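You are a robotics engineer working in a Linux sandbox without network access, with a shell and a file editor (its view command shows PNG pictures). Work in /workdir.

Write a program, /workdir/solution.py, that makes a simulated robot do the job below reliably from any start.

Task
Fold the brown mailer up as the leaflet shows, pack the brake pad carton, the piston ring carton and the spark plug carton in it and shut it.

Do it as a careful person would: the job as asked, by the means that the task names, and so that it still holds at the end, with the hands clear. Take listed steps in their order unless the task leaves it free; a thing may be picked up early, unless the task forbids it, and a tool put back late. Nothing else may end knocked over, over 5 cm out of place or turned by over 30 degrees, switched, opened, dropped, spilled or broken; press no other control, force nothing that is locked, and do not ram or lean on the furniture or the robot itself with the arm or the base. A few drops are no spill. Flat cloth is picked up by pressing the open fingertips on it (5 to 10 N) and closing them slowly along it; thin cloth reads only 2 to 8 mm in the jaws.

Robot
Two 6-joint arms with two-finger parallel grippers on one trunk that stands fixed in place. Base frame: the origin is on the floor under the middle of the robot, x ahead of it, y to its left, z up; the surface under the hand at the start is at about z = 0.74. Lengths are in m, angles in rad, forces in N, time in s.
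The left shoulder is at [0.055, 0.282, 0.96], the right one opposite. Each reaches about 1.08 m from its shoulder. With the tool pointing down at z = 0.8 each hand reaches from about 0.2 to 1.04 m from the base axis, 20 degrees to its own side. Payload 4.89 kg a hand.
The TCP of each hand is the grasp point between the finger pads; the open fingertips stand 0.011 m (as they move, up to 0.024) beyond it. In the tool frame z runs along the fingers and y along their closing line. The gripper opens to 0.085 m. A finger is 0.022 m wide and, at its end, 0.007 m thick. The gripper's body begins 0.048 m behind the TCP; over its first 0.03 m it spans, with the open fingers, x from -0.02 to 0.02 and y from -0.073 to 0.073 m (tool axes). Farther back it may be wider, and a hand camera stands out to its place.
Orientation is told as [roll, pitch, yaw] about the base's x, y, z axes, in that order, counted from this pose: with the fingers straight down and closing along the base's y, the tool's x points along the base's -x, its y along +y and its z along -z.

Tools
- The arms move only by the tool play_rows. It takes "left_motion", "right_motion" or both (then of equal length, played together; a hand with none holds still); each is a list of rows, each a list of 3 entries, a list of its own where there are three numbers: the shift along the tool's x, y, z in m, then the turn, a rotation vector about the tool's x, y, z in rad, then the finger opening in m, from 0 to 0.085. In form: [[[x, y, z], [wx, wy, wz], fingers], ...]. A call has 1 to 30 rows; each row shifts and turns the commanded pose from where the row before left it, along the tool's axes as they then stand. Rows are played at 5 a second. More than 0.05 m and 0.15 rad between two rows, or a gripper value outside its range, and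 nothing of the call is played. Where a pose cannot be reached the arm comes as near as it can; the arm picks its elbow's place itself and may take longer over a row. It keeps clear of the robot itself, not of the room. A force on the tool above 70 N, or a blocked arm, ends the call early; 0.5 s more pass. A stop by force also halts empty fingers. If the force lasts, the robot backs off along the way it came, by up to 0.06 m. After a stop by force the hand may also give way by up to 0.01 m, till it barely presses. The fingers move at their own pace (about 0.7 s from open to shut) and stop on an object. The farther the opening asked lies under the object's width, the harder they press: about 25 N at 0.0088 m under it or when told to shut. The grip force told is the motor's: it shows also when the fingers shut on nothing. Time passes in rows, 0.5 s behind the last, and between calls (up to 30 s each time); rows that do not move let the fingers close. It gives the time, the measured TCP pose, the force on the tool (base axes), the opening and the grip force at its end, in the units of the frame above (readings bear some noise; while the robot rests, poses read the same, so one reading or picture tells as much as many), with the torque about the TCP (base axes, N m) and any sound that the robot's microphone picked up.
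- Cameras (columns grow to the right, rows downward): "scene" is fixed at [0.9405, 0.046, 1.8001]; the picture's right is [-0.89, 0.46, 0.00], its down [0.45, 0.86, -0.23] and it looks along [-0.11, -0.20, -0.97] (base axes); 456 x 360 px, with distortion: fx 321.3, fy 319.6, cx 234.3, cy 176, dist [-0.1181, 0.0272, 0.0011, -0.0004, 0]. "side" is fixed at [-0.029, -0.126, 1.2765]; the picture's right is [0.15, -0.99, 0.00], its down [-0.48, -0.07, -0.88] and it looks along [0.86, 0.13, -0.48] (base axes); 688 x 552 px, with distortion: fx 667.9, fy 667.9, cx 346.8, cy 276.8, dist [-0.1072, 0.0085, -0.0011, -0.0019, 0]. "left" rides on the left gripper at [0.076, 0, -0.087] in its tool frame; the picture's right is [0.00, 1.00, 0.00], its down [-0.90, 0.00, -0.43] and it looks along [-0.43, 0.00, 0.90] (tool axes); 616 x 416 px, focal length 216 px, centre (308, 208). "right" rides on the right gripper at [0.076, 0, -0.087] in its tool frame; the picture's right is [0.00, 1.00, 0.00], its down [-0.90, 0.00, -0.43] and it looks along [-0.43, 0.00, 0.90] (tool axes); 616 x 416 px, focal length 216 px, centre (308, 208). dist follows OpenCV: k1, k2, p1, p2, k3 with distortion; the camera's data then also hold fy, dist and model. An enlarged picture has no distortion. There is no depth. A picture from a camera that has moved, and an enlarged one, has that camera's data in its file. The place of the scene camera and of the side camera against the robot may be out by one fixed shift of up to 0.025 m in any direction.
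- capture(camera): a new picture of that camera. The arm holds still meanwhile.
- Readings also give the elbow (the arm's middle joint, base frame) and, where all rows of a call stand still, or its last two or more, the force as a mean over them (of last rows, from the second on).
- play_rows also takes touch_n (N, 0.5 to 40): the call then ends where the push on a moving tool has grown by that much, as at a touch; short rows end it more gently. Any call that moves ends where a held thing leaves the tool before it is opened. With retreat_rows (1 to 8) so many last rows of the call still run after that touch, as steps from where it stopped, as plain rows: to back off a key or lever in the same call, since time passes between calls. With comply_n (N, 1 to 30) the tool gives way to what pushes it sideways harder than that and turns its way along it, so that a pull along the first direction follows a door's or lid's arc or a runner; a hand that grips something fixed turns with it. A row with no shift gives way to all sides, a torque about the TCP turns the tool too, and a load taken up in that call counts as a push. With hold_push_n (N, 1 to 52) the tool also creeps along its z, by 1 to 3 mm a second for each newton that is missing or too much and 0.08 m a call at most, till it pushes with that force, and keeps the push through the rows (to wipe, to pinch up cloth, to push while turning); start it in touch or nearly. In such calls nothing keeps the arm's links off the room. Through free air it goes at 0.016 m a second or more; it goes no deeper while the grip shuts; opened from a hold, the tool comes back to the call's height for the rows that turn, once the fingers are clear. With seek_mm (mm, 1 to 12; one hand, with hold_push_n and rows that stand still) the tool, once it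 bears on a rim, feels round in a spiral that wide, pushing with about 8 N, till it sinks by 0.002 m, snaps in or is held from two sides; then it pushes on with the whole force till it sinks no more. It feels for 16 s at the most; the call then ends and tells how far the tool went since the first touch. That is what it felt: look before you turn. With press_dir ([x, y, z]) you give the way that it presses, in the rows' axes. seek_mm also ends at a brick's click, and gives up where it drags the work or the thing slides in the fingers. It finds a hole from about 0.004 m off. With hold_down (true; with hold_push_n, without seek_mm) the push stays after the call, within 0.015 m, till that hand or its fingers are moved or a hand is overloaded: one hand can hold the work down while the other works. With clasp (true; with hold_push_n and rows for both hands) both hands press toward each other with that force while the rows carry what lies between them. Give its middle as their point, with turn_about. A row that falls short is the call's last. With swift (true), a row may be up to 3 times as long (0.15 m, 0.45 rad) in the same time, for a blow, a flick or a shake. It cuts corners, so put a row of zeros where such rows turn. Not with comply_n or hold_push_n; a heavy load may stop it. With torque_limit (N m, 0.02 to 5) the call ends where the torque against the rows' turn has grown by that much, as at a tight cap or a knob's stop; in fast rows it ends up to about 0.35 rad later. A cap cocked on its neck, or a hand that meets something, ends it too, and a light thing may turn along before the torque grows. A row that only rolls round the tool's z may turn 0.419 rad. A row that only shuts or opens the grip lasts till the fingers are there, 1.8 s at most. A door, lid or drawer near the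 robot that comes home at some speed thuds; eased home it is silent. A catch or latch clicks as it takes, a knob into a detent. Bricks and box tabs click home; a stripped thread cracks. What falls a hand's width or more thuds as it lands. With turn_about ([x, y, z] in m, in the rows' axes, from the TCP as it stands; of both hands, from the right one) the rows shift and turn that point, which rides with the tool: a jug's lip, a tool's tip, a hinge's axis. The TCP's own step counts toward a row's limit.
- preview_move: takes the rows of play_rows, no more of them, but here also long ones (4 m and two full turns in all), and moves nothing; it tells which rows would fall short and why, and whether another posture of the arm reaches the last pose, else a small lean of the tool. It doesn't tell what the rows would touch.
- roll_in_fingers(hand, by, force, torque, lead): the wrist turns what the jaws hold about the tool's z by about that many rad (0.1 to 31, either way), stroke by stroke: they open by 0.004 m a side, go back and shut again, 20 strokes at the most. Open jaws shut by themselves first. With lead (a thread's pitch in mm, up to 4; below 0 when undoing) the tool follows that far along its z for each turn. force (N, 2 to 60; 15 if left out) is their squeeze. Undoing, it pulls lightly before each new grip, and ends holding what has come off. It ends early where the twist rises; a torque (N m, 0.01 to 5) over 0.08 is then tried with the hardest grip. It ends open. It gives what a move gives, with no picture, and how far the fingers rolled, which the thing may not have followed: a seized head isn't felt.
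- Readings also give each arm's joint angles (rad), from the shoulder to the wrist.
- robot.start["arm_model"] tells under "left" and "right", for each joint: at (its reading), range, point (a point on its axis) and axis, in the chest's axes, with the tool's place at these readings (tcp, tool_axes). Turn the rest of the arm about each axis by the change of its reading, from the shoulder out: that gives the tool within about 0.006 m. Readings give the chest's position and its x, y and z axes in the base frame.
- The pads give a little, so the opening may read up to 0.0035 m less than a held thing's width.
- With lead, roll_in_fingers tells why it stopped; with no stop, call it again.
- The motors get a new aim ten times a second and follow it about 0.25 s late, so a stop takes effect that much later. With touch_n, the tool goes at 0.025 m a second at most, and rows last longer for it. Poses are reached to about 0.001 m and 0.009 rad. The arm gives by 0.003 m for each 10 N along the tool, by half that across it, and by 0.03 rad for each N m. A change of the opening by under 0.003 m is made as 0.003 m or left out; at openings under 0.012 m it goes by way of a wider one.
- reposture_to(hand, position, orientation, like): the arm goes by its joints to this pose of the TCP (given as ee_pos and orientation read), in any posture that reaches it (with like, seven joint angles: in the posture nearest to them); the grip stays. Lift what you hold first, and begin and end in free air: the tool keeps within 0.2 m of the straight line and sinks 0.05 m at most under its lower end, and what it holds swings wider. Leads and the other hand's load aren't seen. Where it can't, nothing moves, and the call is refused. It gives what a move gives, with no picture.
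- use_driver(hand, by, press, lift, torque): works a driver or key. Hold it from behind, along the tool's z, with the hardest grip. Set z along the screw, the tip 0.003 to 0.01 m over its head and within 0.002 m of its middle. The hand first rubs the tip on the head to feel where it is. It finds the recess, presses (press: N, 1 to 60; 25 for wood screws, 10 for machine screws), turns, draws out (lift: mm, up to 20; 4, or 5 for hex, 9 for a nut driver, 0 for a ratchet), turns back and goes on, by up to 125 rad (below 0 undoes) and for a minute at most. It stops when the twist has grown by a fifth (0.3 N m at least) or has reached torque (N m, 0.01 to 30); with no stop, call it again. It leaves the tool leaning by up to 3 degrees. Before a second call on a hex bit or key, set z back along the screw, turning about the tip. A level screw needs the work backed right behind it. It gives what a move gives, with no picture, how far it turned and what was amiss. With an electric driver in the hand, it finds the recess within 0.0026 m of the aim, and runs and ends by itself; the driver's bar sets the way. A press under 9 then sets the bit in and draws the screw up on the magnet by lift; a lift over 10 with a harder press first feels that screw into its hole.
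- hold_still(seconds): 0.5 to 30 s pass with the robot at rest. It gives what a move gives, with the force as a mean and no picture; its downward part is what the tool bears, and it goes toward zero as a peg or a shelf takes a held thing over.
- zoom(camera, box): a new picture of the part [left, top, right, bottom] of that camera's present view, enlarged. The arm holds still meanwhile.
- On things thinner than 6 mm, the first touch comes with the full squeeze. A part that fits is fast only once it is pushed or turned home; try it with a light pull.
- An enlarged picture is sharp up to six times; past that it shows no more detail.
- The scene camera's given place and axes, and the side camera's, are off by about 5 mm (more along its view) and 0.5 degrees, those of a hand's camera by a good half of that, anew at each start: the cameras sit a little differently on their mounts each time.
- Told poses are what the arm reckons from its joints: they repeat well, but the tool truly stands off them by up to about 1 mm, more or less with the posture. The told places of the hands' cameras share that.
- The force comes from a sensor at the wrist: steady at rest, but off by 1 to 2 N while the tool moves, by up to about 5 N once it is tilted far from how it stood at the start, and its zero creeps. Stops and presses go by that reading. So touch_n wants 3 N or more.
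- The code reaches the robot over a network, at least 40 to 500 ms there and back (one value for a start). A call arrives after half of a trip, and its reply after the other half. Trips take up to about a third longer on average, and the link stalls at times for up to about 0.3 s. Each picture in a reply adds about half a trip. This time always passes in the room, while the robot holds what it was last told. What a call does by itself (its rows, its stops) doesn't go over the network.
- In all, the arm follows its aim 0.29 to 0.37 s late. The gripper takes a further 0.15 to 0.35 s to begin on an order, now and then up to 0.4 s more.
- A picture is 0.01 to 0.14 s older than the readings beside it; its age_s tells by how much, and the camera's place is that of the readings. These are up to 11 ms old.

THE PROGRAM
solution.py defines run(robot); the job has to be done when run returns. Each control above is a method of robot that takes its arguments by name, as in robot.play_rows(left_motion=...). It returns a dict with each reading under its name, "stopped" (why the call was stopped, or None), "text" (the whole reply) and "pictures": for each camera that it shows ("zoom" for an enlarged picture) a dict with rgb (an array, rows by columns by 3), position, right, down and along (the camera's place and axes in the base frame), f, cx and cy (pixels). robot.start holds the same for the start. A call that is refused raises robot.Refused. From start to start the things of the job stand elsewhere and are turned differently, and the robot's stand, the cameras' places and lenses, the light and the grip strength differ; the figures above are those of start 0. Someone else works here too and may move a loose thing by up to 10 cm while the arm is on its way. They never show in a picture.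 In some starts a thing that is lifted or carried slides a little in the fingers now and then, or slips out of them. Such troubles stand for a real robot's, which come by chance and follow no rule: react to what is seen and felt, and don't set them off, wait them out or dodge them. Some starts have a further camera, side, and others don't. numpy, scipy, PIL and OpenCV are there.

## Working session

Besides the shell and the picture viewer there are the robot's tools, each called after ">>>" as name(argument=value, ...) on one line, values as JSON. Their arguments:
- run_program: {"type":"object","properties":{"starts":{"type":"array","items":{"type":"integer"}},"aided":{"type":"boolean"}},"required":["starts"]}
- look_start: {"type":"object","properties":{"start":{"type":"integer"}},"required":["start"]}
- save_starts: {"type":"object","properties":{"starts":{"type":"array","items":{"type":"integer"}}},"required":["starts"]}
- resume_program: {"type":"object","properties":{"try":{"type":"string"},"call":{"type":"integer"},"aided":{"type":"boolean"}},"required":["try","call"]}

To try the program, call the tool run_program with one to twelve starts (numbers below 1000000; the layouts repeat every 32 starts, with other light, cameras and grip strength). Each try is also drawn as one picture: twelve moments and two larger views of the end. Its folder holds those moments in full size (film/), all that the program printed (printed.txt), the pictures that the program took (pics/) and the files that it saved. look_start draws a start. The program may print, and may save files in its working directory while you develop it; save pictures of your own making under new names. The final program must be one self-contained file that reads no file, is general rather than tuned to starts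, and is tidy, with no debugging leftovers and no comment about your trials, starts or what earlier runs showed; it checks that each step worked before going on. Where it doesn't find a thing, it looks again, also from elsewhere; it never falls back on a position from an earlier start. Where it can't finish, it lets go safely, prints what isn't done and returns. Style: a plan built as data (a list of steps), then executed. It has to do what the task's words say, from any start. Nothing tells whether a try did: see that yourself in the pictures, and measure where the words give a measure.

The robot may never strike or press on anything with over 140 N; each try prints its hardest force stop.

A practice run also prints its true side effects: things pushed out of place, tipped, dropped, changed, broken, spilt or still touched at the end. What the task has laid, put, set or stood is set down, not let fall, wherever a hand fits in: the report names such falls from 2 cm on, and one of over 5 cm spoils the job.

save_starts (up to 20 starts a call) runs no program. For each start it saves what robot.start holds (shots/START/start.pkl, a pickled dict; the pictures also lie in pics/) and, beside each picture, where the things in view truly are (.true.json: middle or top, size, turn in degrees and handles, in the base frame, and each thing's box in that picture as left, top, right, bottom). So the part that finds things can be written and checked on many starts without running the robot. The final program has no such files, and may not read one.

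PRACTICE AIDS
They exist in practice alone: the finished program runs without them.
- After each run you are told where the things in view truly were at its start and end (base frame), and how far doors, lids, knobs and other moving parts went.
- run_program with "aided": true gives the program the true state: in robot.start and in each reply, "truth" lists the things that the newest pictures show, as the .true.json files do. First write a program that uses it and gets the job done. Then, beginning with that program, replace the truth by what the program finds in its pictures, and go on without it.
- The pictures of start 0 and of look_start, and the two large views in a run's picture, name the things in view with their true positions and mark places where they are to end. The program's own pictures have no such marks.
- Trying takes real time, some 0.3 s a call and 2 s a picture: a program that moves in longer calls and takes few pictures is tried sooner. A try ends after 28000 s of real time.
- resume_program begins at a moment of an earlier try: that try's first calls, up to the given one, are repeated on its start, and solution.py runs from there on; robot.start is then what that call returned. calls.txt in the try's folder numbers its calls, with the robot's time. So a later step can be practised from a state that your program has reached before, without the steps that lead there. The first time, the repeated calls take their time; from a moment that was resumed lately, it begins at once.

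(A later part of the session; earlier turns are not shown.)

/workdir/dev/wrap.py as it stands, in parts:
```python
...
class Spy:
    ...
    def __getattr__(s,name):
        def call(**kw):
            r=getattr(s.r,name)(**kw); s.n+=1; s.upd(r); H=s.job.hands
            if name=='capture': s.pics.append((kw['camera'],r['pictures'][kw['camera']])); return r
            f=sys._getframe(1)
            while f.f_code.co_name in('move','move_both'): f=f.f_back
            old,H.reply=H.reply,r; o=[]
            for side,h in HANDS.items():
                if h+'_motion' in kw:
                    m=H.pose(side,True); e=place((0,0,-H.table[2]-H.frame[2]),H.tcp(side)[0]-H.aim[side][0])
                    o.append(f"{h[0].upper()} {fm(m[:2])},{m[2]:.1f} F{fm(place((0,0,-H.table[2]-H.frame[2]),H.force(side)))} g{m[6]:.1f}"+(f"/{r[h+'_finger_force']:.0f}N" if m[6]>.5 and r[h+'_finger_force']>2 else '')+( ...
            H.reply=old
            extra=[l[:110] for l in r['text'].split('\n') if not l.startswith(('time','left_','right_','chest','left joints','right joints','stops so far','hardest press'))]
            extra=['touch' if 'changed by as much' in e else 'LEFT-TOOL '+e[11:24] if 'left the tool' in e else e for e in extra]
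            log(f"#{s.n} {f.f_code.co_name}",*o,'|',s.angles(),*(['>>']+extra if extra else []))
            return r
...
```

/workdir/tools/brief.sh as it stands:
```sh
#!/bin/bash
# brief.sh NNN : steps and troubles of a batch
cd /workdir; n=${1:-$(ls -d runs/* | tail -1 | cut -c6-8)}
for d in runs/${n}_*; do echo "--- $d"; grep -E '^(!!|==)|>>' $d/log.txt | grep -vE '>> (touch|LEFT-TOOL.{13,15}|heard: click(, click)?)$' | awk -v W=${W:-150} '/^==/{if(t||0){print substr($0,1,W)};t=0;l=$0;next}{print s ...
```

>>> run_program(starts=[30,24,27,28,14,16,3,26], aided=true)

```text
start 30: the program ran to its end; ended at 530 s after 260 calls; force stops 0; side effects: none; picture: runs/058_start30/film.png
truly, at the start (base frame, m): brown mailer middle [0.77, -0.094, 0.742], turned -52.0 degrees; brake pad carton middle [0.623, 0.278, 0.751], turned -91.0 degrees; brown mailer inside top [0.773, -0.092, 0.743], turned -52.0 degrees; piston ring carton middle [0.845, 0.239, 0.749], turned -5.0 degrees; spark plug carton middle [1.026, -0.235, 0.752], turned -133.0 degrees; brown mailer front wall middle [0.703, -0.146, 0.741], turned to 0.0 degrees (shut 90.0, open 0.0); brown mailer left front ear middle [0.63, -0.05, 0.742], turned to 0.0 degrees (shut 90.0, open 0.0); brown mailer right front ear middle [0.777, -0.241, 0.741], turned to -0.0 degrees (shut 90.0, open 0.0); brown mailer left inner wall middle [0.658, 0.052, 0.742], turned to 0.0 degrees (shut 90.0, open 0.0); brown mailer left wall top middle [0.676, 0.029, 0.742], turned to -0.0 degrees (shut 90.0, open 0.0); brown mailer left outer wall middle [0.694, 0.005, 0.742], turned to 0.0 degrees (shut 90.0, open 0.0); brown mailer right outer wall middle [0.846, -0.193, 0.742], turned to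 0.0 degrees (shut 90.0, open 0.0); brown mailer left back ear middle [0.763, 0.053, 0.742], turned to 0.0 degrees (shut 90.0, open 0.0); brown mailer right wall top middle [0.865, -0.217, 0.742], turned to -0.0 degrees (shut 90.0, open 0.0); brown mailer right inner wall middle [0.882, -0.24, 0.742], turned to -0.0 degrees (shut 90.0, open 0.0); brown mailer left lid wing middle [0.841, 0.094, 0.742], turned to 0.0 degrees (shut 90.0, open 0.0)
truly, at the end (base frame, m): brown mailer middle [0.613, -0.009, 0.741], turned -46.0 degrees; brake pad carton middle [0.576, 0.033, 0.754], turned 43.0 degrees; brown mailer inside top [0.615, -0.006, 0.743], turned -46.0 degrees; piston ring carton middle [0.649, -0.043, 0.752], turned 44.0 degrees; spark plug carton middle [0.615, -0.005, 0.755], turned -135.0 degrees; brown mailer right wall top middle [0.679, -0.077, 0.795], turned to 90.0 degrees (shut 90.0, open 0.0); brown mailer left wall top middle [0.546, 0.059, 0.794], turned to 90.9 degrees (shut 90.0, open 0.0); brown mailer right back ear middle [0.702, -0.054, 0.766], turned to 89.5 degrees (shut 90.0, open 0.0); brown mailer left back ear middle [0.57, 0.082, 0.766], turned to 89.5 degrees (shut 90.0, open 0.0); brown mailer right outer wall middle [0.681, -0.08, 0.768], turned to 89.5 degrees (shut 90.0, open 0.0); brown mailer left outer wall middle [0.544, 0.062, 0.768], turned to 89.5 degrees (shut 90.0, open 0.0); brown mailer right inner wall middle [0.676, -0.074, 0.768], turned to 89.2 degrees (shut 90.0, open 0.0); brown mailer right lid wing middle [0.673, -0.072, 0.773], turned to 89.0 degrees (shut 90.0, open 0.0); brown mailer left inner wall middle [0.549, 0.057, 0.768], turned to 88.3 degrees (shut 90.0, open 0.0); brown mailer left lid wing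 middle [0.552, 0.053, 0.773], turned to 90.3 degrees (shut 90.0, open 0.0); brown mailer right front ear middle [0.655, -0.1, 0.767], turned to 89.5 degrees (shut 90.0, open 0.0)
truly, parts that move: brown mailer front wall turns from 90 (shut) to 0 (open) degrees: 0 at the start, -3.2 to 135.3 on the way, 89.2 at the end; brown mailer left front ear turns from 90 (shut) to 0 (open) degrees: 0 at the start, -1.9 to 172 on the way, 89.5 at the end; brown mailer right front ear turns from 90 (shut) to 0 (open) degrees: -0 at the start, -2 to 164.8 on the way, 89.5 at the end; brown mailer left inner wall turns from 90 (shut) to 0 (open) degrees: 0 at the start, 0 to 109.1 on the way, 88.3 at the end; brown mailer left wall top turns from 90 (shut) to 0 (open) degrees: -0 at the start, -0 to 95.2 on the way, 90.9 at the end; brown mailer left outer wall turns from 90 (shut) to 0 (open) degrees: 0 at the start, 0 to 90.5 on the way, 89.5 at the end; brown mailer right outer wall turns from 90 (shut) to 0 (open) degrees: 0 at the start, -0.1 to 90.5 on the way, 89.5 at the end; brown mailer left back ear turns from 90 (shut) to 0 (open) degrees: 0 at the start, -63 to 162.3 on the way, 89.5 at the end
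The mailer is folded, packed and shut.

start 24: the program ran to its end; ended at 555 s after 289 calls; force stops 1, the hardest at 70 N; side effects: none; picture: runs/058_start24/film.png
truly, at the start (base frame, m): brown mailer middle [0.814, -0.081, 0.741], turned 83.0 degrees; brake pad carton middle [0.495, 0.121, 0.751], turned 143.0 degrees; brown mailer inside top [0.81, -0.081, 0.743], turned 83.0 degrees; piston ring carton middle [0.684, 0.25, 0.749], turned -18.0 degrees; spark plug carton middle [0.928, -0.304, 0.752], turned -104.0 degrees; brown mailer left lid wing middle [0.631, -0.167, 0.741], turned to 0.0 degrees (shut 90.0, open 0.0); brown mailer left back ear middle [0.716, -0.192, 0.741], turned to 0.0 degrees (shut 90.0, open 0.0); brown mailer tuck flap middle [0.566, -0.052, 0.741], turned to -0.0 degrees (shut 90.0, open 0.0); brown mailer lid middle [0.645, -0.061, 0.741], turned to -0.0 degrees (shut 90.0, open 0.0); brown mailer left inner wall middle [0.792, -0.264, 0.741], turned to 0.0 degrees (shut 90.0, open 0.0); brown mailer left wall top middle [0.795, -0.235, 0.741], turned to 0.0 degrees (shut 90.0, open 0.0); brown mailer back wall middle [0.729, -0.071, 0.741], turned to -0.0 degrees (shut 90.0, open 0.0); brown mailer left outer wall middle [0.799, -0.206, 0.741], turned to -0.0 degrees (shut 90.0, open 0.0); brown mailer right lid wing middle [0.656, 0.044, 0.741], turned to 0.0 degrees (shut 90.0, open 0.0); brown mailer right back ear middle [0.744, 0.049, 0.741], turned to 0.0 degrees (shut 90.0, open 0.0); brown mailer left front ear middle [0.883, -0.211, 0.741], turned to -0.0 degrees (shut 90.0, open 0.0)
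truly, at the end (base frame, m): brown mailer middle [0.63, -0.171, 0.741], turned -44.0 degrees; brake pad carton middle [0.598, -0.134, 0.754], turned -134.0 degrees; piston ring carton middle [0.67, -0.205, 0.752], turned -44.0 degrees; spark plug carton middle [0.632, -0.17, 0.755], turned -134.0 degrees; brown mailer right wall top middle [0.698, -0.238, 0.794], turned to 94.1 degrees (shut 90.0, open 0.0); brown mailer left wall top middle [0.562, -0.105, 0.795], turned to 89.8 degrees (shut 90.0, open 0.0); brown mailer right back ear middle [0.721, -0.214, 0.766], turned to 89.5 degrees (shut 90.0, open 0.0); brown mailer right outer wall middle [0.701, -0.24, 0.768], turned to 89.5 degrees (shut 90.0, open 0.0); brown mailer left outer wall middle [0.56, -0.103, 0.768], turned to 89.5 degrees (shut 90.0, open 0.0); brown mailer right inner wall middle [0.696, -0.235, 0.768], turned to 85.1 degrees (shut 90.0, open 0.0); brown mailer right lid wing middle [0.692, -0.232, 0.773], turned to 89.9 degrees (shut 90.0, open 0.0); brown mailer left inner wall middle [0.565, -0.108, 0.768], turned to 89.4 degrees (shut 90.0, open 0.0); brown mailer left lid wing middle [0.567, -0.111, 0.773], turned to 90.1 degrees (shut 90.0, open 0.0); brown mailer right front ear middle [0.675, -0.262, 0.767], turned to 89.5 degrees (shut 90.0, open 0.0); brown mailer lid middle [0.63, -0.171, 0.792], turned to 90.9 degrees (shut 90.0, open 0.0); brown mailer back wall middle [0.671, -0.13, 0.768], turned to 91.4 degrees (shut 90.0, open 0.0)
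truly, parts that move: brown mailer left lid wing turns from 90 (shut) to 0 (open) degrees: 0 at the start, -0.1 to 172 on the way, 90.1 at the end; brown mailer left back ear turns from 90 (shut) to 0 (open) degrees: 0 at the start, -62 to 161.8 on the way, 89.5 at the end; brown mailer tuck flap turns from 90 (shut) to 0 (open) degrees: -0 at the start, -0.4 to 112.6 on the way, 88.6 at the end; brown mailer lid turns from 90 (shut) to 0 (open) degrees: -0 at the start, -6.9 to 90.9 on the way, 90.9 at the end; brown mailer left inner wall turns from 90 (shut) to 0 (open) degrees: 0 at the start, 0 to 108.7 on the way, 89.4 at the end; brown mailer left wall top turns from 90 (shut) to 0 (open) degrees: 0 at the start, 0 to 93 on the way, 89.8 at the end; brown mailer back wall turns from 90 (shut) to 0 (open) degrees: -0 at the start, -0.2 to 158.7 on the way, 91.4 at the end; brown mailer left outer wall turns from 90 (shut) to 0 (open) degrees: -0 at the start, -0 to 90.5 on the way, 89.5 at the end
The mailer is folded, packed and shut.

start 27: the program ran to its end; ended at 723 s after 371 calls; force stops 0; side effects: none; picture: runs/058_start27/film.png
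truly, at the start (base frame, m): brown mailer middle [0.742, 0.002, 0.741], turned -161.0 degrees; brake pad carton middle [0.548, 0.081, 0.751], turned 53.0 degrees; brown mailer inside top [0.744, -0.002, 0.743], turned -161.0 degrees; piston ring carton middle [0.777, 0.227, 0.749], turned 101.0 degrees; spark plug carton middle [1.021, -0.423, 0.752], turned 81.0 degrees; brown mailer right lid wing middle [0.697, -0.194, 0.741], turned to 0.0 degrees (shut 90.0, open 0.0); brown mailer tuck flap middle [0.823, -0.234, 0.741], turned to -0.0 degrees (shut 90.0, open 0.0); brown mailer front wall middle [0.715, 0.083, 0.741], turned to 0.0 degrees (shut 90.0, open 0.0); brown mailer right back ear middle [0.655, -0.117, 0.741], turned to 0.0 degrees (shut 90.0, open 0.0); brown mailer lid middle [0.797, -0.158, 0.741], turned to -0.0 degrees (shut 90.0, open 0.0); brown mailer right front ear middle [0.601, 0.043, 0.741], turned to -0.0 degrees (shut 90.0, open 0.0); brown mailer back wall middle [0.77, -0.079, 0.741], turned to -0.0 degrees (shut 90.0, open 0.0); brown mailer left front ear middle [0.829, 0.121, 0.741], turned to -0.0 degrees (shut 90.0, open 0.0); brown mailer right wall top middle [0.596, -0.048, 0.741], turned to 0.0 degrees (shut 90.0, open 0.0); brown mailer right inner wall middle [0.568, -0.058, 0.741], turned to 0.0 degrees (shut 90.0, open 0.0); brown mailer right outer wall middle [0.624, -0.038, 0.741], turned to -0.0 degrees (shut 90.0, open 0.0)
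truly, at the end (base frame, m): brown mailer middle [0.622, -0.159, 0.741], turned -45.0 degrees; brake pad carton middle [0.589, -0.119, 0.754], turned -134.0 degrees; brown mailer inside top [0.624, -0.156, 0.743], turned -45.0 degrees; piston ring carton middle [0.659, -0.188, 0.752], turned 138.0 degrees; spark plug carton middle [0.621, -0.155, 0.755], turned 47.0 degrees; brown mailer right wall top middle [0.689, -0.226, 0.794], turned to 92.4 degrees (shut 90.0, open 0.0); brown mailer left wall top middle [0.554, -0.092, 0.795], turned to 89.7 degrees (shut 90.0, open 0.0); brown mailer right back ear middle [0.712, -0.203, 0.766], turned to 89.5 degrees (shut 90.0, open 0.0); brown mailer left back ear middle [0.577, -0.069, 0.766], turned to 89.5 degrees (shut 90.0, open 0.0); brown mailer right outer wall middle [0.692, -0.228, 0.768], turned to 89.5 degrees (shut 90.0, open 0.0); brown mailer left outer wall middle [0.551, -0.09, 0.768], turned to 89.5 degrees (shut 90.0, open 0.0); brown mailer right inner wall middle [0.687, -0.223, 0.768], turned to 86.8 degrees (shut 90.0, open 0.0); brown mailer right lid wing middle [0.683, -0.221, 0.773], turned to 90.1 degrees (shut 90.0, open 0.0); brown mailer left inner wall middle [0.556, -0.095, 0.769], turned to 89.5 degrees (shut 90.0, open 0.0); brown mailer left lid wing middle [0.559, -0.099, 0.773], turned to 90.1 degrees (shut 90.0, open 0.0); brown mailer right front ear middle [0.666, -0.25, 0.767], turned to 89.5 degrees (shut 90.0, open 0.0)
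truly, parts that move: brown mailer right lid wing turns from 90 (shut) to 0 (open) degrees: 0 at the start, -0.1 to 172 on the way, 90.1 at the end; brown mailer tuck flap turns from 90 (shut) to 0 (open) degrees: -0 at the start, -0 to 114.8 on the way, 88.6 at the end; brown mailer front wall turns from 90 (shut) to 0 (open) degrees: 0 at the start, -3 to 135.5 on the way, 89.1 at the end; brown mailer right back ear turns from 90 (shut) to 0 (open) degrees: 0 at the start, -60.5 to 162.7 on the way, 89.5 at the end; brown mailer lid turns from 90 (shut) to 0 (open) degrees: -0 at the start, -6.7 to 90.9 on the way, 90.9 at the end; brown mailer right front ear turns from 90 (shut) to 0 (open) degrees: -0 at the start, -2.2 to 163.7 on the way, 89.5 at the end; brown mailer back wall turns from 90 (shut) to 0 (open) degrees: -0 at the start, -0.2 to 158.2 on the way, 91.3 at the end; brown mailer left front ear turns from 90 (shut) to 0 (open) degrees: -0 at the start, -2.2 to 172 on the way, 89.5 at the end
The mailer is folded, packed and shut.

start 28: the program ran to its end; ended at 622 s after 319 calls; force stops 0; side effects: none; picture: runs/058_start28/film.png
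truly, at the start (base frame, m): brown mailer middle [0.785, -0.027, 0.741], turned 84.0 degrees; brake pad carton middle [0.528, 0.146, 0.751], turned 93.0 degrees; brown mailer inside top [0.781, -0.027, 0.743], turned 84.0 degrees; piston ring carton middle [0.589, 0.236, 0.749], turned -115.0 degrees; spark plug carton middle [0.941, -0.191, 0.752], turned 22.0 degrees; brown mailer right lid wing middle [0.627, 0.098, 0.741], turned to 0.0 degrees (shut 90.0, open 0.0); brown mailer left lid wing middle [0.603, -0.113, 0.741], turned to 0.0 degrees (shut 90.0, open 0.0); brown mailer left back ear middle [0.688, -0.138, 0.741], turned to 0.0 degrees (shut 90.0, open 0.0); brown mailer tuck flap middle [0.537, 0.001, 0.741], turned to -0.0 degrees (shut 90.0, open 0.0); brown mailer left inner wall middle [0.765, -0.21, 0.741], turned to 0.0 degrees (shut 90.0, open 0.0); brown mailer left wall top middle [0.768, -0.181, 0.741], turned to 0.0 degrees (shut 90.0, open 0.0); brown mailer right back ear middle [0.715, 0.103, 0.741], turned to 0.0 degrees (shut 90.0, open 0.0); brown mailer lid middle [0.617, -0.008, 0.741], turned to -0.0 degrees (shut 90.0, open 0.0); brown mailer left outer wall middle [0.771, -0.151, 0.741], turned to -0.0 degrees (shut 90.0, open 0.0); brown mailer back wall middle [0.7, -0.017, 0.741], turned to -0.0 degrees (shut 90.0, open 0.0); brown mailer right inner wall middle [0.806, 0.156, 0.741], turned to 0.0 degrees (shut 90.0, open 0.0)
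truly, at the end (base frame, m): brown mailer middle [0.604, -0.075, 0.741], turned -45.0 degrees; brake pad carton middle [0.57, -0.035, 0.754], turned -135.0 degrees; brown mailer inside top [0.607, -0.072, 0.743], turned -45.0 degrees; piston ring carton middle [0.641, -0.107, 0.752], turned -45.0 degrees; spark plug carton middle [0.603, -0.071, 0.755], turned 45.0 degrees; brown mailer right wall top middle [0.671, -0.142, 0.794], turned to 93.3 degrees (shut 90.0, open 0.0); brown mailer left wall top middle [0.537, -0.007, 0.795], turned to 85.9 degrees (shut 90.0, open 0.0); brown mailer right back ear middle [0.694, -0.119, 0.766], turned to 89.5 degrees (shut 90.0, open 0.0); brown mailer left back ear middle [0.56, 0.016, 0.766], turned to 89.5 degrees (shut 90.0, open 0.0); brown mailer right outer wall middle [0.674, -0.145, 0.768], turned to 89.5 degrees (shut 90.0, open 0.0); brown mailer left outer wall middle [0.535, -0.005, 0.768], turned to 89.5 degrees (shut 90.0, open 0.0); brown mailer right lid wing middle [0.665, -0.137, 0.773], turned to 89.4 degrees (shut 90.0, open 0.0); brown mailer right inner wall middle [0.669, -0.14, 0.768], turned to 85.9 degrees (shut 90.0, open 0.0); brown mailer left inner wall middle [0.54, -0.01, 0.769], turned to 93.3 degrees (shut 90.0, open 0.0); brown mailer left lid wing middle [0.543, -0.013, 0.773], turned to 90.4 degrees (shut 90.0, open 0.0); brown mailer right front ear middle [0.648, -0.166, 0.767], turned to 89.5 degrees (shut 90.0, open 0.0)
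truly, parts that move: brown mailer right lid wing turns from 90 (shut) to 0 (open) degrees: 0 at the start, 0 to 171.4 on the way, 89.4 at the end; brown mailer left lid wing turns from 90 (shut) to 0 (open) degrees: 0 at the start, -0.1 to 172 on the way, 90.4 at the end; brown mailer left back ear turns from 90 (shut) to 0 (open) degrees: 0 at the start, -58.6 to 162.3 on the way, 89.5 at the end; brown mailer tuck flap turns from 90 (shut) to 0 (open) degrees: -0 at the start, -0.3 to 114.1 on the way, 88.5 at the end; brown mailer left inner wall turns from 90 (shut) to 0 (open) degrees: 0 at the start, 0 to 110.3 on the way, 93.3 at the end; brown mailer left wall top turns from 90 (shut) to 0 (open) degrees: 0 at the start, 0 to 91.3 on the way, 85.9 at the end; brown mailer right back ear turns from 90 (shut) to 0 (open) degrees: 0 at the start, -58.6 to 163.4 on the way, 89.5 at the end; brown mailer lid turns from 90 (shut) to 0 (open) degrees: -0 at the start, -6.8 to 91 on the way, 91 at the end
The mailer is folded, packed and shut.

start 14: the program ran to its end; ended at 574 s after 271 calls; force stops 0; side effects: none; picture: runs/058_start14/film.png
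truly, at the start (base frame, m): brown mailer middle [0.743, -0.12, 0.741], turned -25.0 degrees; brake pad carton middle [0.604, 0.141, 0.751], turned -38.0 degrees; brown mailer inside top [0.745, -0.116, 0.743], turned -25.0 degrees; piston ring carton middle [0.696, 0.17, 0.749], turned -84.0 degrees; spark plug carton middle [0.953, -0.347, 0.752], turned -21.0 degrees; brown mailer left lid wing middle [0.72, 0.08, 0.741], turned to 0.0 degrees (shut 90.0, open 0.0); brown mailer right front ear middle [0.817, -0.248, 0.741], turned to -0.0 degrees (shut 90.0, open 0.0); brown mailer front wall middle [0.707, -0.197, 0.741], turned to 0.0 degrees (shut 90.0, open 0.0); brown mailer left back ear middle [0.67, 0.007, 0.741], turned to 0.0 degrees (shut 90.0, open 0.0); brown mailer left front ear middle [0.598, -0.145, 0.741], turned to -0.0 degrees (shut 90.0, open 0.0); brown mailer tuck flap middle [0.849, 0.106, 0.741], turned to -0.0 degrees (shut 90.0, open 0.0); brown mailer left inner wall middle [0.576, -0.042, 0.741], turned to 0.0 degrees (shut 90.0, open 0.0); brown mailer lid middle [0.815, 0.033, 0.741], turned to -0.0 degrees (shut 90.0, open 0.0); brown mailer left wall top middle [0.603, -0.054, 0.741], turned to 0.0 degrees (shut 90.0, open 0.0); brown mailer left outer wall middle [0.63, -0.067, 0.741], turned to -0.0 degrees (shut 90.0, open 0.0); brown mailer right outer wall middle [0.857, -0.173, 0.741], turned to -0.0 degrees (shut 90.0, open 0.0)
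truly, at the end (base frame, m): brown mailer middle [0.606, -0.08, 0.741], turned -47.0 degrees; brake pad carton middle [0.573, -0.039, 0.754], turned 43.0 degrees; brown mailer inside top [0.609, -0.077, 0.743], turned -47.0 degrees; piston ring carton middle [0.641, -0.114, 0.752], turned 43.0 degrees; spark plug carton middle [0.607, -0.074, 0.755], turned 43.0 degrees; brown mailer right wall top middle [0.67, -0.15, 0.794], turned to 93.4 degrees (shut 90.0, open 0.0); brown mailer left wall top middle [0.541, -0.01, 0.795], turned to 89.2 degrees (shut 90.0, open 0.0); brown mailer right back ear middle [0.694, -0.128, 0.766], turned to 89.5 degrees (shut 90.0, open 0.0); brown mailer left back ear middle [0.565, 0.012, 0.766], turned to 89.5 degrees (shut 90.0, open 0.0); brown mailer right outer wall middle [0.673, -0.152, 0.768], turned to 89.5 degrees (shut 90.0, open 0.0); brown mailer left outer wall middle [0.539, -0.008, 0.768], turned to 89.5 degrees (shut 90.0, open 0.0); brown mailer right inner wall middle [0.668, -0.147, 0.768], turned to 85.9 degrees (shut 90.0, open 0.0); brown mailer right lid wing middle [0.664, -0.144, 0.773], turned to 90.8 degrees (shut 90.0, open 0.0); brown mailer left inner wall middle [0.543, -0.013, 0.769], turned to 90.0 degrees (shut 90.0, open 0.0); brown mailer left lid wing middle [0.546, -0.017, 0.773], turned to 90.3 degrees (shut 90.0, open 0.0); brown mailer right front ear middle [0.646, -0.172, 0.767], turned to 89.5 degrees (shut 90.0, open 0.0)
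truly, parts that move: brown mailer left lid wing turns from 90 (shut) to 0 (open) degrees: 0 at the start, -0.1 to 172 on the way, 90.3 at the end; brown mailer right front ear turns from 90 (shut) to 0 (open) degrees: -0 at the start, -3.1 to 164.3 on the way, 89.5 at the end; brown mailer front wall turns from 90 (shut) to 0 (open) degrees: 0 at the start, -3.2 to 136.1 on the way, 89.1 at the end; brown mailer left back ear turns from 90 (shut) to 0 (open) degrees: 0 at the start, -61.9 to 160.3 on the way, 89.5 at the end; brown mailer left front ear turns from 90 (shut) to 0 (open) degrees: -0 at the start, -3.1 to 172 on the way, 89.5 at the end; brown mailer tuck flap turns from 90 (shut) to 0 (open) degrees: -0 at the start, -0.1 to 112.9 on the way, 88.6 at the end; brown mailer left inner wall turns from 90 (shut) to 0 (open) degrees: 0 at the start, 0 to 109.3 on the way, 90 at the end; brown mailer lid turns from 90 (shut) to 0 (open) degrees: -0 at the start, -7.1 to 91 on the way, 91 at the end
The mailer is folded, packed and shut.

start 16: the program ran to its end; ended at 528 s after 259 calls; force stops 0; side effects: none; picture: runs/058_start16/film.png
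truly, at the start (base frame, m): brown mailer middle [0.701, -0.097, 0.741], turned -33.0 degrees; brake pad carton middle [0.627, 0.173, 0.751], turned 79.0 degrees; brown mailer inside top [0.703, -0.094, 0.743], turned -33.0 degrees; piston ring carton middle [0.677, 0.267, 0.749], turned -39.0 degrees; spark plug carton middle [0.931, -0.331, 0.752], turned -61.0 degrees; brown mailer left lid wing middle [0.706, 0.104, 0.741], turned to 0.0 degrees (shut 90.0, open 0.0); brown mailer front wall middle [0.654, -0.168, 0.741], turned to 0.0 degrees (shut 90.0, open 0.0); brown mailer left back ear middle [0.646, 0.04, 0.741], turned to 0.0 degrees (shut 90.0, open 0.0); brown mailer left front ear middle [0.553, -0.101, 0.741], turned to -0.0 degrees (shut 90.0, open 0.0); brown mailer left inner wall middle [0.547, 0.004, 0.741], turned to 0.0 degrees (shut 90.0, open 0.0); brown mailer right front ear middle [0.755, -0.234, 0.741], turned to -0.0 degrees (shut 90.0, open 0.0); brown mailer left wall top middle [0.571, -0.012, 0.741], turned to 0.0 degrees (shut 90.0, open 0.0); brown mailer tuck flap middle [0.838, 0.111, 0.741], turned to -0.0 degrees (shut 90.0, open 0.0); brown mailer left outer wall middle [0.596, -0.028, 0.741], turned to -0.0 degrees (shut 90.0, open 0.0); brown mailer lid middle [0.794, 0.044, 0.741], turned to -0.0 degrees (shut 90.0, open 0.0); brown mailer right outer wall middle [0.805, -0.166, 0.741], turned to -0.0 degrees (shut 90.0, open 0.0)
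truly, at the end (base frame, m): brown mailer middle [0.608, -0.075, 0.741], turned -45.0 degrees; brake pad carton middle [0.574, -0.036, 0.754], turned -135.0 degrees; piston ring carton middle [0.646, -0.109, 0.752], turned 45.0 degrees; spark plug carton middle [0.609, -0.072, 0.755], turned -135.0 degrees; brown mailer right wall top middle [0.675, -0.143, 0.794], turned to 93.4 degrees (shut 90.0, open 0.0); brown mailer left wall top middle [0.541, -0.008, 0.795], turned to 89.7 degrees (shut 90.0, open 0.0); brown mailer left back ear middle [0.564, 0.015, 0.766], turned to 89.5 degrees (shut 90.0, open 0.0); brown mailer right outer wall middle [0.678, -0.145, 0.768], turned to 89.5 degrees (shut 90.0, open 0.0); brown mailer left outer wall middle [0.538, -0.006, 0.768], turned to 89.5 degrees (shut 90.0, open 0.0); brown mailer right lid wing middle [0.669, -0.138, 0.773], turned to 89.4 degrees (shut 90.0, open 0.0); brown mailer right inner wall middle [0.672, -0.14, 0.768], turned to 85.8 degrees (shut 90.0, open 0.0); brown mailer left inner wall middle [0.543, -0.011, 0.769], turned to 89.6 degrees (shut 90.0, open 0.0); brown mailer left lid wing middle [0.546, -0.014, 0.773], turned to 90.2 degrees (shut 90.0, open 0.0); brown mailer lid middle [0.608, -0.075, 0.792], turned to 91.0 degrees (shut 90.0, open 0.0); brown mailer back wall middle [0.649, -0.034, 0.768], turned to 91.3 degrees (shut 90.0, open 0.0); brown mailer tuck flap middle [0.568, -0.115, 0.767], turned to 88.5 degrees (shut 90.0, open 0.0)
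truly, parts that move: brown mailer left lid wing turns from 90 (shut) to 0 (open) degrees: 0 at the start, 0 to 172 on the way, 90.2 at the end; brown mailer front wall turns from 90 (shut) to 0 (open) degrees: 0 at the start, -2.8 to 135.1 on the way, 89.1 at the end; brown mailer left back ear turns from 90 (shut) to 0 (open) degrees: 0 at the start, -69.6 to 161.8 on the way, 89.5 at the end; brown mailer left front ear turns from 90 (shut) to 0 (open) degrees: -0 at the start, -1.6 to 172 on the way, 89.5 at the end; brown mailer left inner wall turns from 90 (shut) to 0 (open) degrees: 0 at the start, 0 to 108.9 on the way, 89.6 at the end; brown mailer right front ear turns from 90 (shut) to 0 (open) degrees: -0 at the start, -1.6 to 165.2 on the way, 89.5 at the end; brown mailer left wall top turns from 90 (shut) to 0 (open) degrees: 0 at the start, 0 to 98.4 on the way, 89.7 at the end; brown mailer tuck flap turns from 90 (shut) to 0 (open) degrees: -0 at the start, -0.1 to 113.9 on the way, 88.5 at the end
The mailer is folded, packed and shut.

start 3: the program ran to its end; ended at 706 s after 345 calls; force stops 0; side effects: none; picture: runs/058_start3/film.png
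truly, at the start (base frame, m): brown mailer middle [0.778, -0.164, 0.741], turned -24.0 degrees; brake pad carton middle [0.559, 0.096, 0.751], turned 151.0 degrees; brown mailer inside top [0.779, -0.16, 0.743], turned -24.0 degrees; piston ring carton middle [0.822, 0.19, 0.749], turned 174.0 degrees; spark plug carton middle [0.923, -0.395, 0.752], turned -118.0 degrees; brown mailer left lid wing middle [0.75, 0.036, 0.741], turned to 0.0 degrees (shut 90.0, open 0.0); brown mailer left back ear middle [0.702, -0.038, 0.741], turned to 0.0 degrees (shut 90.0, open 0.0); brown mailer left inner wall middle [0.61, -0.089, 0.741], turned to 0.0 degrees (shut 90.0, open 0.0); brown mailer left front ear middle [0.633, -0.191, 0.741], turned to -0.0 degrees (shut 90.0, open 0.0); brown mailer left wall top middle [0.636, -0.101, 0.741], turned to 0.0 degrees (shut 90.0, open 0.0); brown mailer left outer wall middle [0.664, -0.113, 0.741], turned to -0.0 degrees (shut 90.0, open 0.0); brown mailer tuck flap middle [0.879, 0.064, 0.741], turned to -0.0 degrees (shut 90.0, open 0.0); brown mailer lid middle [0.847, -0.009, 0.741], turned to -0.0 degrees (shut 90.0, open 0.0); brown mailer front wall middle [0.743, -0.242, 0.741], turned to 0.0 degrees (shut 90.0, open 0.0); brown mailer back wall middle [0.813, -0.085, 0.741], turned to -0.0 degrees (shut 90.0, open 0.0)
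truly, at the end (base frame, m): brown mailer middle [0.612, -0.074, 0.741], turned -47.0 degrees; brake pad carton middle [0.579, -0.035, 0.754], turned -138.0 degrees; brown mailer inside top [0.615, -0.071, 0.743], turned -47.0 degrees; piston ring carton middle [0.647, -0.109, 0.752], turned -137.0 degrees; spark plug carton middle [0.614, -0.071, 0.755], turned -137.0 degrees; brown mailer right wall top middle [0.676, -0.144, 0.794], turned to 93.4 degrees (shut 90.0, open 0.0); brown mailer left wall top middle [0.547, -0.004, 0.795], turned to 89.3 degrees (shut 90.0, open 0.0); brown mailer right back ear middle [0.7, -0.122, 0.766], turned to 89.5 degrees (shut 90.0, open 0.0); brown mailer left back ear middle [0.571, 0.018, 0.766], turned to 89.5 degrees (shut 90.0, open 0.0); brown mailer right outer wall middle [0.679, -0.146, 0.768], turned to 89.5 degrees (shut 90.0, open 0.0); brown mailer left outer wall middle [0.545, -0.001, 0.768], turned to 89.5 degrees (shut 90.0, open 0.0); brown mailer left inner wall middle [0.55, -0.007, 0.769], turned to 89.9 degrees (shut 90.0, open 0.0); brown mailer right inner wall middle [0.674, -0.141, 0.768], turned to 85.8 degrees (shut 90.0, open 0.0); brown mailer right lid wing middle [0.67, -0.138, 0.773], turned to 91.3 degrees (shut 90.0, open 0.0); brown mailer left lid wing middle [0.553, -0.011, 0.773], turned to 93.4 degrees (shut 90.0, open 0.0); brown mailer right front ear middle [0.652, -0.166, 0.767], turned to 89.5 degrees (shut 90.0, open 0.0)
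truly, parts that move: brown mailer left lid wing turns from 90 (shut) to 0 (open) degrees: 0 at the start, -0.1 to 170.6 on the way, 93.4 at the end; brown mailer left back ear turns from 90 (shut) to 0 (open) degrees: 0 at the start, -72.9 to 160.9 on the way, 89.5 at the end; brown mailer left inner wall turns from 90 (shut) to 0 (open) degrees: 0 at the start, 0 to 107.7 on the way, 89.9 at the end; brown mailer left front ear turns from 90 (shut) to 0 (open) degrees: -0 at the start, -1.8 to 172 on the way, 89.5 at the end; brown mailer left wall top turns from 90 (shut) to 0 (open) degrees: 0 at the start, 0 to 98.6 on the way, 89.3 at the end; brown mailer left outer wall turns from 90 (shut) to 0 (open) degrees: -0 at the start, -0 to 90.5 on the way, 89.5 at the end; brown mailer tuck flap turns from 90 (shut) to 0 (open) degrees: -0 at the start, -0.4 to 116.8 on the way, 88.5 at the end; brown mailer lid turns from 90 (shut) to 0 (open) degrees: -0 at the start, -6.7 to 91 on the way, 91 at the end
The mailer is folded, packed and shut.

start 26: the program ran to its end; ended at 543 s after 292 calls; force stops 0; side effects: none; picture: runs/058_start26/film.png
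truly, at the start (base frame, m): brown mailer middle [0.694, -0.233, 0.741], turned -43.0 degrees; brake pad carton middle [0.694, 0.05, 0.751], turned -142.0 degrees; brown mailer inside top [0.696, -0.23, 0.743], turned -43.0 degrees; piston ring carton middle [0.574, 0.002, 0.749], turned 65.0 degrees; spark plug carton middle [0.941, -0.266, 0.752], turned 148.0 degrees; brown mailer right front ear middle [0.723, -0.377, 0.741], turned to -0.0 degrees (shut 90.0, open 0.0); brown mailer front wall middle [0.635, -0.295, 0.741], turned to 0.0 degrees (shut 90.0, open 0.0); brown mailer left lid wing middle [0.734, -0.036, 0.741], turned to 0.0 degrees (shut 90.0, open 0.0); brown mailer right outer wall middle [0.784, -0.319, 0.741], turned to -0.0 degrees (shut 90.0, open 0.0); brown mailer right wall top middle [0.806, -0.34, 0.741], turned to 0.0 degrees (shut 90.0, open 0.0); brown mailer right inner wall middle [0.827, -0.36, 0.741], turned to 0.0 degrees (shut 90.0, open 0.0); brown mailer left back ear middle [0.664, -0.089, 0.741], turned to 0.0 degrees (shut 90.0, open 0.0); brown mailer left inner wall middle [0.56, -0.106, 0.741], turned to 0.0 degrees (shut 90.0, open 0.0); brown mailer left front ear middle [0.548, -0.211, 0.741], turned to -0.0 degrees (shut 90.0, open 0.0); brown mailer left wall top middle [0.581, -0.127, 0.741], turned to 0.0 degrees (shut 90.0, open 0.0); brown mailer left outer wall middle [0.603, -0.147, 0.741], turned to -0.0 degrees (shut 90.0, open 0.0)
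truly, at the end (base frame, m): brown mailer middle [0.614, -0.225, 0.741], turned -47.0 degrees; brake pad carton middle [0.582, -0.188, 0.754], turned -137.0 degrees; brown mailer inside top [0.617, -0.222, 0.743], turned -47.0 degrees; piston ring carton middle [0.649, -0.258, 0.752], turned 133.0 degrees; spark plug carton middle [0.615, -0.22, 0.755], turned -138.0 degrees; brown mailer right wall top middle [0.679, -0.295, 0.794], turned to 93.4 degrees (shut 90.0, open 0.0); brown mailer left wall top middle [0.55, -0.155, 0.795], turned to 88.7 degrees (shut 90.0, open 0.0); brown mailer right back ear middle [0.703, -0.273, 0.766], turned to 89.5 degrees (shut 90.0, open 0.0); brown mailer left back ear middle [0.574, -0.133, 0.766], turned to 89.5 degrees (shut 90.0, open 0.0); brown mailer right outer wall middle [0.681, -0.298, 0.768], turned to 89.5 degrees (shut 90.0, open 0.0); brown mailer left outer wall middle [0.548, -0.153, 0.768], turned to 89.5 degrees (shut 90.0, open 0.0); brown mailer right lid wing middle [0.673, -0.29, 0.773], turned to 89.2 degrees (shut 90.0, open 0.0); brown mailer right inner wall middle [0.676, -0.292, 0.768], turned to 85.9 degrees (shut 90.0, open 0.0); brown mailer left inner wall middle [0.553, -0.158, 0.769], turned to 90.6 degrees (shut 90.0, open 0.0); brown mailer left lid wing middle [0.555, -0.161, 0.773], turned to 89.9 degrees (shut 90.0, open 0.0); brown mailer right front ear middle [0.654, -0.318, 0.767], turned to 89.5 degrees (shut 90.0, open 0.0)
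truly, parts that move: brown mailer right front ear turns from 90 (shut) to 0 (open) degrees: -0 at the start, -2.2 to 163.7 on the way, 89.5 at the end; brown mailer front wall turns from 90 (shut) to 0 (open) degrees: 0 at the start, -3.1 to 135.5 on the way, 89.1 at the end; brown mailer left lid wing turns from 90 (shut) to 0 (open) degrees: 0 at the start, 0 to 172 on the way, 89.9 at the end; brown mailer right outer wall turns from 90 (shut) to 0 (open) degrees: -0 at the start, -0 to 90.5 on the way, 89.5 at the end; brown mailer right wall top turns from 90 (shut) to 0 (open) degrees: 0 at the start, -0.7 to 99.2 on the way, 93.4 at the end; brown mailer right inner wall turns from 90 (shut) to 0 (open) degrees: 0 at the start, 0 to 103.2 on the way, 85.9 at the end; brown mailer left back ear turns from 90 (shut) to 0 (open) degrees: 0 at the start, -64.5 to 162.7 on the way, 89.5 at the end; brown mailer left inner wall turns from 90 (shut) to 0 (open) degrees: 0 at the start, 0 to 108.9 on the way, 90.6 at the end
The mailer is folded, packed and shut.
```

```bash
cd /workdir; N=20 bash tools/brief.sh 058
```

```text
--- runs/058_start14
== 15 shut the lid #254-271 t573 F=89 B=91 Lid=91 T=89 LFE=90 RFE=90 LBE=90 RBE=90 LO=90 LT=89 LI=90 RO=90 RT=93 RI=86 LW=90 RW=91 @2,0,0
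--- runs/058_start16
== 15 shut the lid #242-259 t528 F=89 B=91 Lid=91 T=88 LFE=90 RFE=90 LBE=90 RBE=90 LO=90 LT=90 LI=90 RO=90 RT=93 RI=86 LW=90 RW=89 @0,0,-0
--- runs/058_start24
#40 slide L 207,330,-0.4 F-1,-1,3 g0.0 ERR-95,24,-0 R 450,296,3.1 F0,1,-0 g0.0 ERR-69,99,-0 | @-63,-32,-27 >> stopped in row 13 (left hand): the force
!! Trouble the arm was stopped (stopped in row 13 (left hand): the force on the tool passed its limit at 70 N (the readings are from after the stop); 
== 1 slide the mailer to the table's edge #7-60 t104 @-0,-0,-0
!! Trouble a carton slipped from the fingers
== 10 pack the brake pad carton #185-224 t424 F=89 B=89 LFE=90 RFE=90 LBE=90 RBE=90 LO=90 LT=90 LI=89 RO=90 RT=94 RI=85 LW=10 @0,0,-0
== 15 shut the lid #272-289 t555 F=89 B=91 Lid=91 T=89 LFE=90 RFE=90 LBE=90 RBE=90 LO=90 LT=90 LI=89 RO=90 RT=94 RI=85 LW=90 RW=90 @-0,-0,0
--- runs/058_start26
== 15 shut the lid #275-292 t542 F=89 B=91 Lid=91 T=89 LFE=90 RFE=90 LBE=90 RBE=90 LO=90 LT=89 LI=91 RO=90 RT=93 RI=86 LW=90 RW=89 @0,-1,1
--- runs/058_start27
#2 views_from L 230,66,305.2 F1,2,-1 g0.0 R 600,47,285.6 F-1,1,-1 g0.0 |  >> head pan, tilt: [-0.077, 0.796]
#5 views_from L 222,245,204.1 F-0,1,0 g0.0 R 421,141,189.4 F-0,0,0 g0.0 |  >> head pan, tilt: [-0.077, 0.796]
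#8 pick_up L 76,193,57.0 F0,1,-0 g76.0 |  >> head pan, tilt: [-0.077, 0.796]
#10 pick_up L 78,195,28.2 F-0,1,-0 g76.0 |  >> head pan, tilt: [-0.077, 0.796]
#11 pick_up L 78,195,4.8 F-2,0,0 g76.0 |  >> head pan, tilt: [-0.077, 0.796]
#12 pick_up L 78,195,5.1 F-2,-0,0 g52.0/36N |  >> head pan, tilt: [-0.077, 0.796]
#13 pick_up L 78,195,47.0 F-1,0,-2 g52.0/36N | bra@158,-137,-146z53 >> head pan, tilt: [-0.077, 0.796]
#14 park L 56,405,24.4 F-1,2,-2 g52.0/36N | bra@-26,-249,25z30 >> head pan, tilt: [-0.077, 0.796]
#15 set_down L 56,406,5.2 F-0,3,1 g52.0/36N | bra@-26,-250,25z11 >> head pan, tilt: [-0.077, 0.796]
#16 set_down L 56,405,3.8 F0,1,-0 g56.4 |  >> head pan, tilt: [-0.077, 0.796]
#17 set_down L 56,405,84.0 F0,2,-1 g56.4 |  >> head pan, tilt: [-0.077, 0.796]
#18 views_from L 210,253,203.7 F0,1,-0 g0.0 R 408,150,189.5 F0,1,-0 g0.0 |  >> head pan, tilt: [-0.077, 0.796]
#21 slide L 109,150,50.3 F-1,1,-0 g0.0 R 544,275,49.9 F-1,1,0 g0.0 |  >> head pan, tilt: [-0.077, 0.796]
#24 slide L 108,151,28.3 F0,1,-0 g0.0 R 544,275,29.3 F-1,-0,-1 g0.0 |  >> head pan, tilt: [-0.077, 0.796]
#25 slide L 109,151,-0.6 F1,1,1 g0.0 ERR0,-0,7 |  >> head pan, tilt: [-0.077, 0.796] touch
#26 slide R 544,273,-0.3 F0,-0,1 g0.0 ERR-0,-1,8 |  >> head pan, tilt: [-0.077, 0.796] touch
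#27 slide L 133,160,-0.4 F0,1,-1 g0.0 R 522,262,-0.1 F-0,0,-0 g0.0 |  >> head pan, tilt: [-0.077, 0.796]
#28 slide L 166,32,2.1 F-3,3,8 g0.0 R 482,280,-0.1 F1,0,-1 g0.0 | @73,4,15 >> head pan, tilt: [-0.077, 0.796]
#29 slide L 162,28,55.0 F-0,1,-1 g0.0 R 486,284,54.8 F-0,0,-0 g0.0 | @76,4,15 >> head pan, tilt: [-0.077, 0.796]
#30 views_from L 189,190,204.3 F-0,1,-1 g0.0 R 388,87,190.0 F0,1,-0 g0.0 |  >> head pan, tilt: [-0.077, 0.796]
--- runs/058_start28
== 15 shut the lid #302-319 t621 F=89 B=91 Lid=91 T=88 LFE=90 RFE=90 LBE=90 RBE=90 LO=90 LT=86 LI=93 RO=90 RT=93 RI=86 LW=90 RW=89 @1,-1,0
--- runs/058_start3
!! Trouble the left wing panel does not stand as it should
== 13 fold the lid's left wing #289-312 t636 F=89 B=90 LFE=90 RFE=90 LBE=90 RBE=90 LO=90 LT=89 LI=90 RO=90 RT=94 RI=86 LW=94 RW=91 @0,-1,1
== 15 shut the lid #327-345 t705 F=89 B=91 Lid=91 T=88 LFE=90 RFE=90 LBE=90 RBE=90 LO=90 LT=89 LI=90 RO=90 RT=93 RI=86 LW=93 RW=91 @1,-1,0
--- runs/058_start30
== 15 shut the lid #242-260 t530 F=89 B=91 Lid=91 T=88 LFE=90 RFE=90 LBE=90 RBE=90 LO=90 LT=91 LI=88 RO=90 RT=90 RI=89 LW=90 RW=89 @-0,-1,-0
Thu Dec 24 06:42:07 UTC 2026
```

```bash
cd /workdir && sed -i "s/'stops so far','hardest press'/'stops so far','hardest press','head pan'/" dev/wrap.py && sed -i 's/ >> head pan, tilt: \[[^]]*\]$//; s/head pan, tilt: \[[^]]*\] //' runs/058_start27/log.txt && for s in 27 3 28 26 14 24; do echo $s $(grep '^==' runs/058_start$s/log.txt | sed -E 's/== ([0-9]+) .* #([0-9]+)-([0-9]+) t.*/\1:\2-\3/' | tr '\n' ' '); done; grep '^!!' runs/058_start27/log.txt; sed -n '/^#3[3-9]/,/^#43/p' runs/058_start24/log.txt | cut -c1-170 | head -20; grep -E '^#[0-9]+ slide.*@|see#' runs/058_start27/log.txt | head -24 | cut -c1-150
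```

```text
27 0:0-7 1:7-149 2:149-162 3:162-172 4:172-184 5:184-196 6:196-208 7:208-233 8:233-252 9:252-285 10:285-306 11:306-321 12:321-330 13:330-339 14:339-354 15:354-371
3 0:0-7 1:7-120 2:120-133 3:133-143 4:143-155 5:155-167 6:167-179 7:179-203 8:203-223 9:223-244 10:244-265 11:265-280 12:280-289 13:289-312 14:312-327 15:327-345
28 0:0-7 1:7-108 2:108-121 3:121-131 4:131-143 5:143-155 6:155-167 7:167-192 8:192-212 9:212-233 10:233-254 11:254-269 12:269-278 13:278-287 14:287-302 15:302-319
26 0:0-7 1:7-61 2:61-74 3:74-84 4:84-96 5:96-108 6:108-120 7:120-145 8:145-167 9:167-200 10:200-227 11:227-242 12:242-251 13:251-260 14:260-275 15:275-292
14 0:0-7 1:7-60 2:60-73 3:73-83 4:83-95 5:95-107 6:107-119 7:119-144 8:144-164 9:164-185 10:185-206 11:206-221 12:221-230 13:230-239 14:239-254 15:254-271
24 0:0-7 1:7-60 2:60-73 3:73-83 4:83-95 5:95-107 6:107-119 7:119-144 8:144-164 9:164-185 10:185-224 11:224-239 12:239-248 13:248-257 14:257-272 15:272-289
#33 slide L 151,202,50.6 F0,-0,0 g0.0 R 375,387,54.0 F0,0,-1 g0.0 | 
  see#35 err 0.4,-1.2,0.5 -> 166
#36 slide L 153,201,28.0 F0,0,0 g0.0 R 376,388,31.7 F0,1,-0 g0.0 | 
#37 slide L 153,201,-0.5 F0,-0,0 g0.0 ERR1,0,8 |  >> touch
#38 slide R 374,386,3.2 F-0,0,1 g0.0 ERR0,0,8 |  >> touch
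#39 slide L 174,214,-0.2 F-0,-0,0 g0.0 R 371,360,3.3 F-0,1,-0 g0.0 | 
#40 slide L 207,330,-0.4 F-1,-1,3 g0.0 ERR-95,24,-0 R 450,296,3.1 F0,1,-0 g0.0 ERR-69,99,-0 | @-63,-32,-27 >> stopped in row 13 (left hand): the force on the tool passed 
!! Trouble the arm was stopped (stopped in row 13 (left hand): the force on the tool passed its limit at 70 N (the readings are from after the stop); the commanded pose i
#41 draw_back L 207,330,69.8 F0,0,-0 g0.0 | 
#42 draw_back R 434,283,70.0 F-0,0,-0 g0.0 | 
#43 views_from L 276,220,203.8 F0,-0,0 g0.0 R 473,116,189.2 F1,-0,-1 g0.0 | 
  see#20 err -1.1,-0.6,-0.0 -> 485
  see#23 err -1.2,-1.0,-0.3 -> 167
#28 slide L 166,32,2.1 F-3,3,8 g0.0 R 482,280,-0.1 F1,0,-1 g0.0 | @73,4,15
#29 slide L 162,28,55.0 F-0,1,-1 g0.0 R 486,284,54.8 F-0,0,-0 g0.0 | @76,4,15
  see#32 err -0.2,-0.6,-0.2 -> 456
  see#35 err -0.1,-0.6,-0.3 -> 189
#40 slide L 110,84,-0.2 F-0,1,-1 g0.0 R 434,198,-0.3 F2,-1,3 g0.0 | @-6,30,51
#41 slide L 137,31,-0.2 F-0,1,-0 g0.0 R 422,225,-0.4 F2,-1,3 g0.0 | @-13,13,57
  see#45 err 0.2,0.4,-0.3 -> 456
  see#60 err -0.1,0.8,-0.4 -> 444
  see#73 err -0.2,0.9,-0.4 -> 451
  see#86 err -0.3,0.8,-0.4 -> 445
  see#89 err 0.6,0.1,-0.5 -> 189
#94 slide L 136,32,-0.2 F-0,1,-0 g0.0 R 421,224,-0.2 F0,0,1 g0.0 | @34,-25,13
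  see#98 err 0.6,0.9,-0.1 -> 442
  see#101 err -0.1,1.0,-0.4 -> 198
#106 slide L 175,195,2.2 F-1,4,7 g0.0 ERR1,0,3 R 416,195,-0.2 F1,2,1 g0.0 | @56,-64,22
#107 slide L 169,196,54.4 F0,2,-1 g0.0 R 421,196,54.4 F-0,1,0 g0.0 | @53,-65,22
  see#110 err 0.2,0.1,0.3 -> 381
  see#113 err -0.5,-0.6,0.1 -> 173
#118 slide L 175,196,2.0 F1,3,5 g0.0 ERR1,1,2 R 416,195,-0.3 F-0,0,0 g0.0 | @10,-9,5
#119 slide L 170,196,54.8 F-0,1,-1 g0.0 R 420,197,54.7 F0,0,0 g0.0 | @7,-9,5
  see#122 err -0.1,0.6,0.4 -> 378
  see#125 err -0.6,0.3,0.3 -> 182
```

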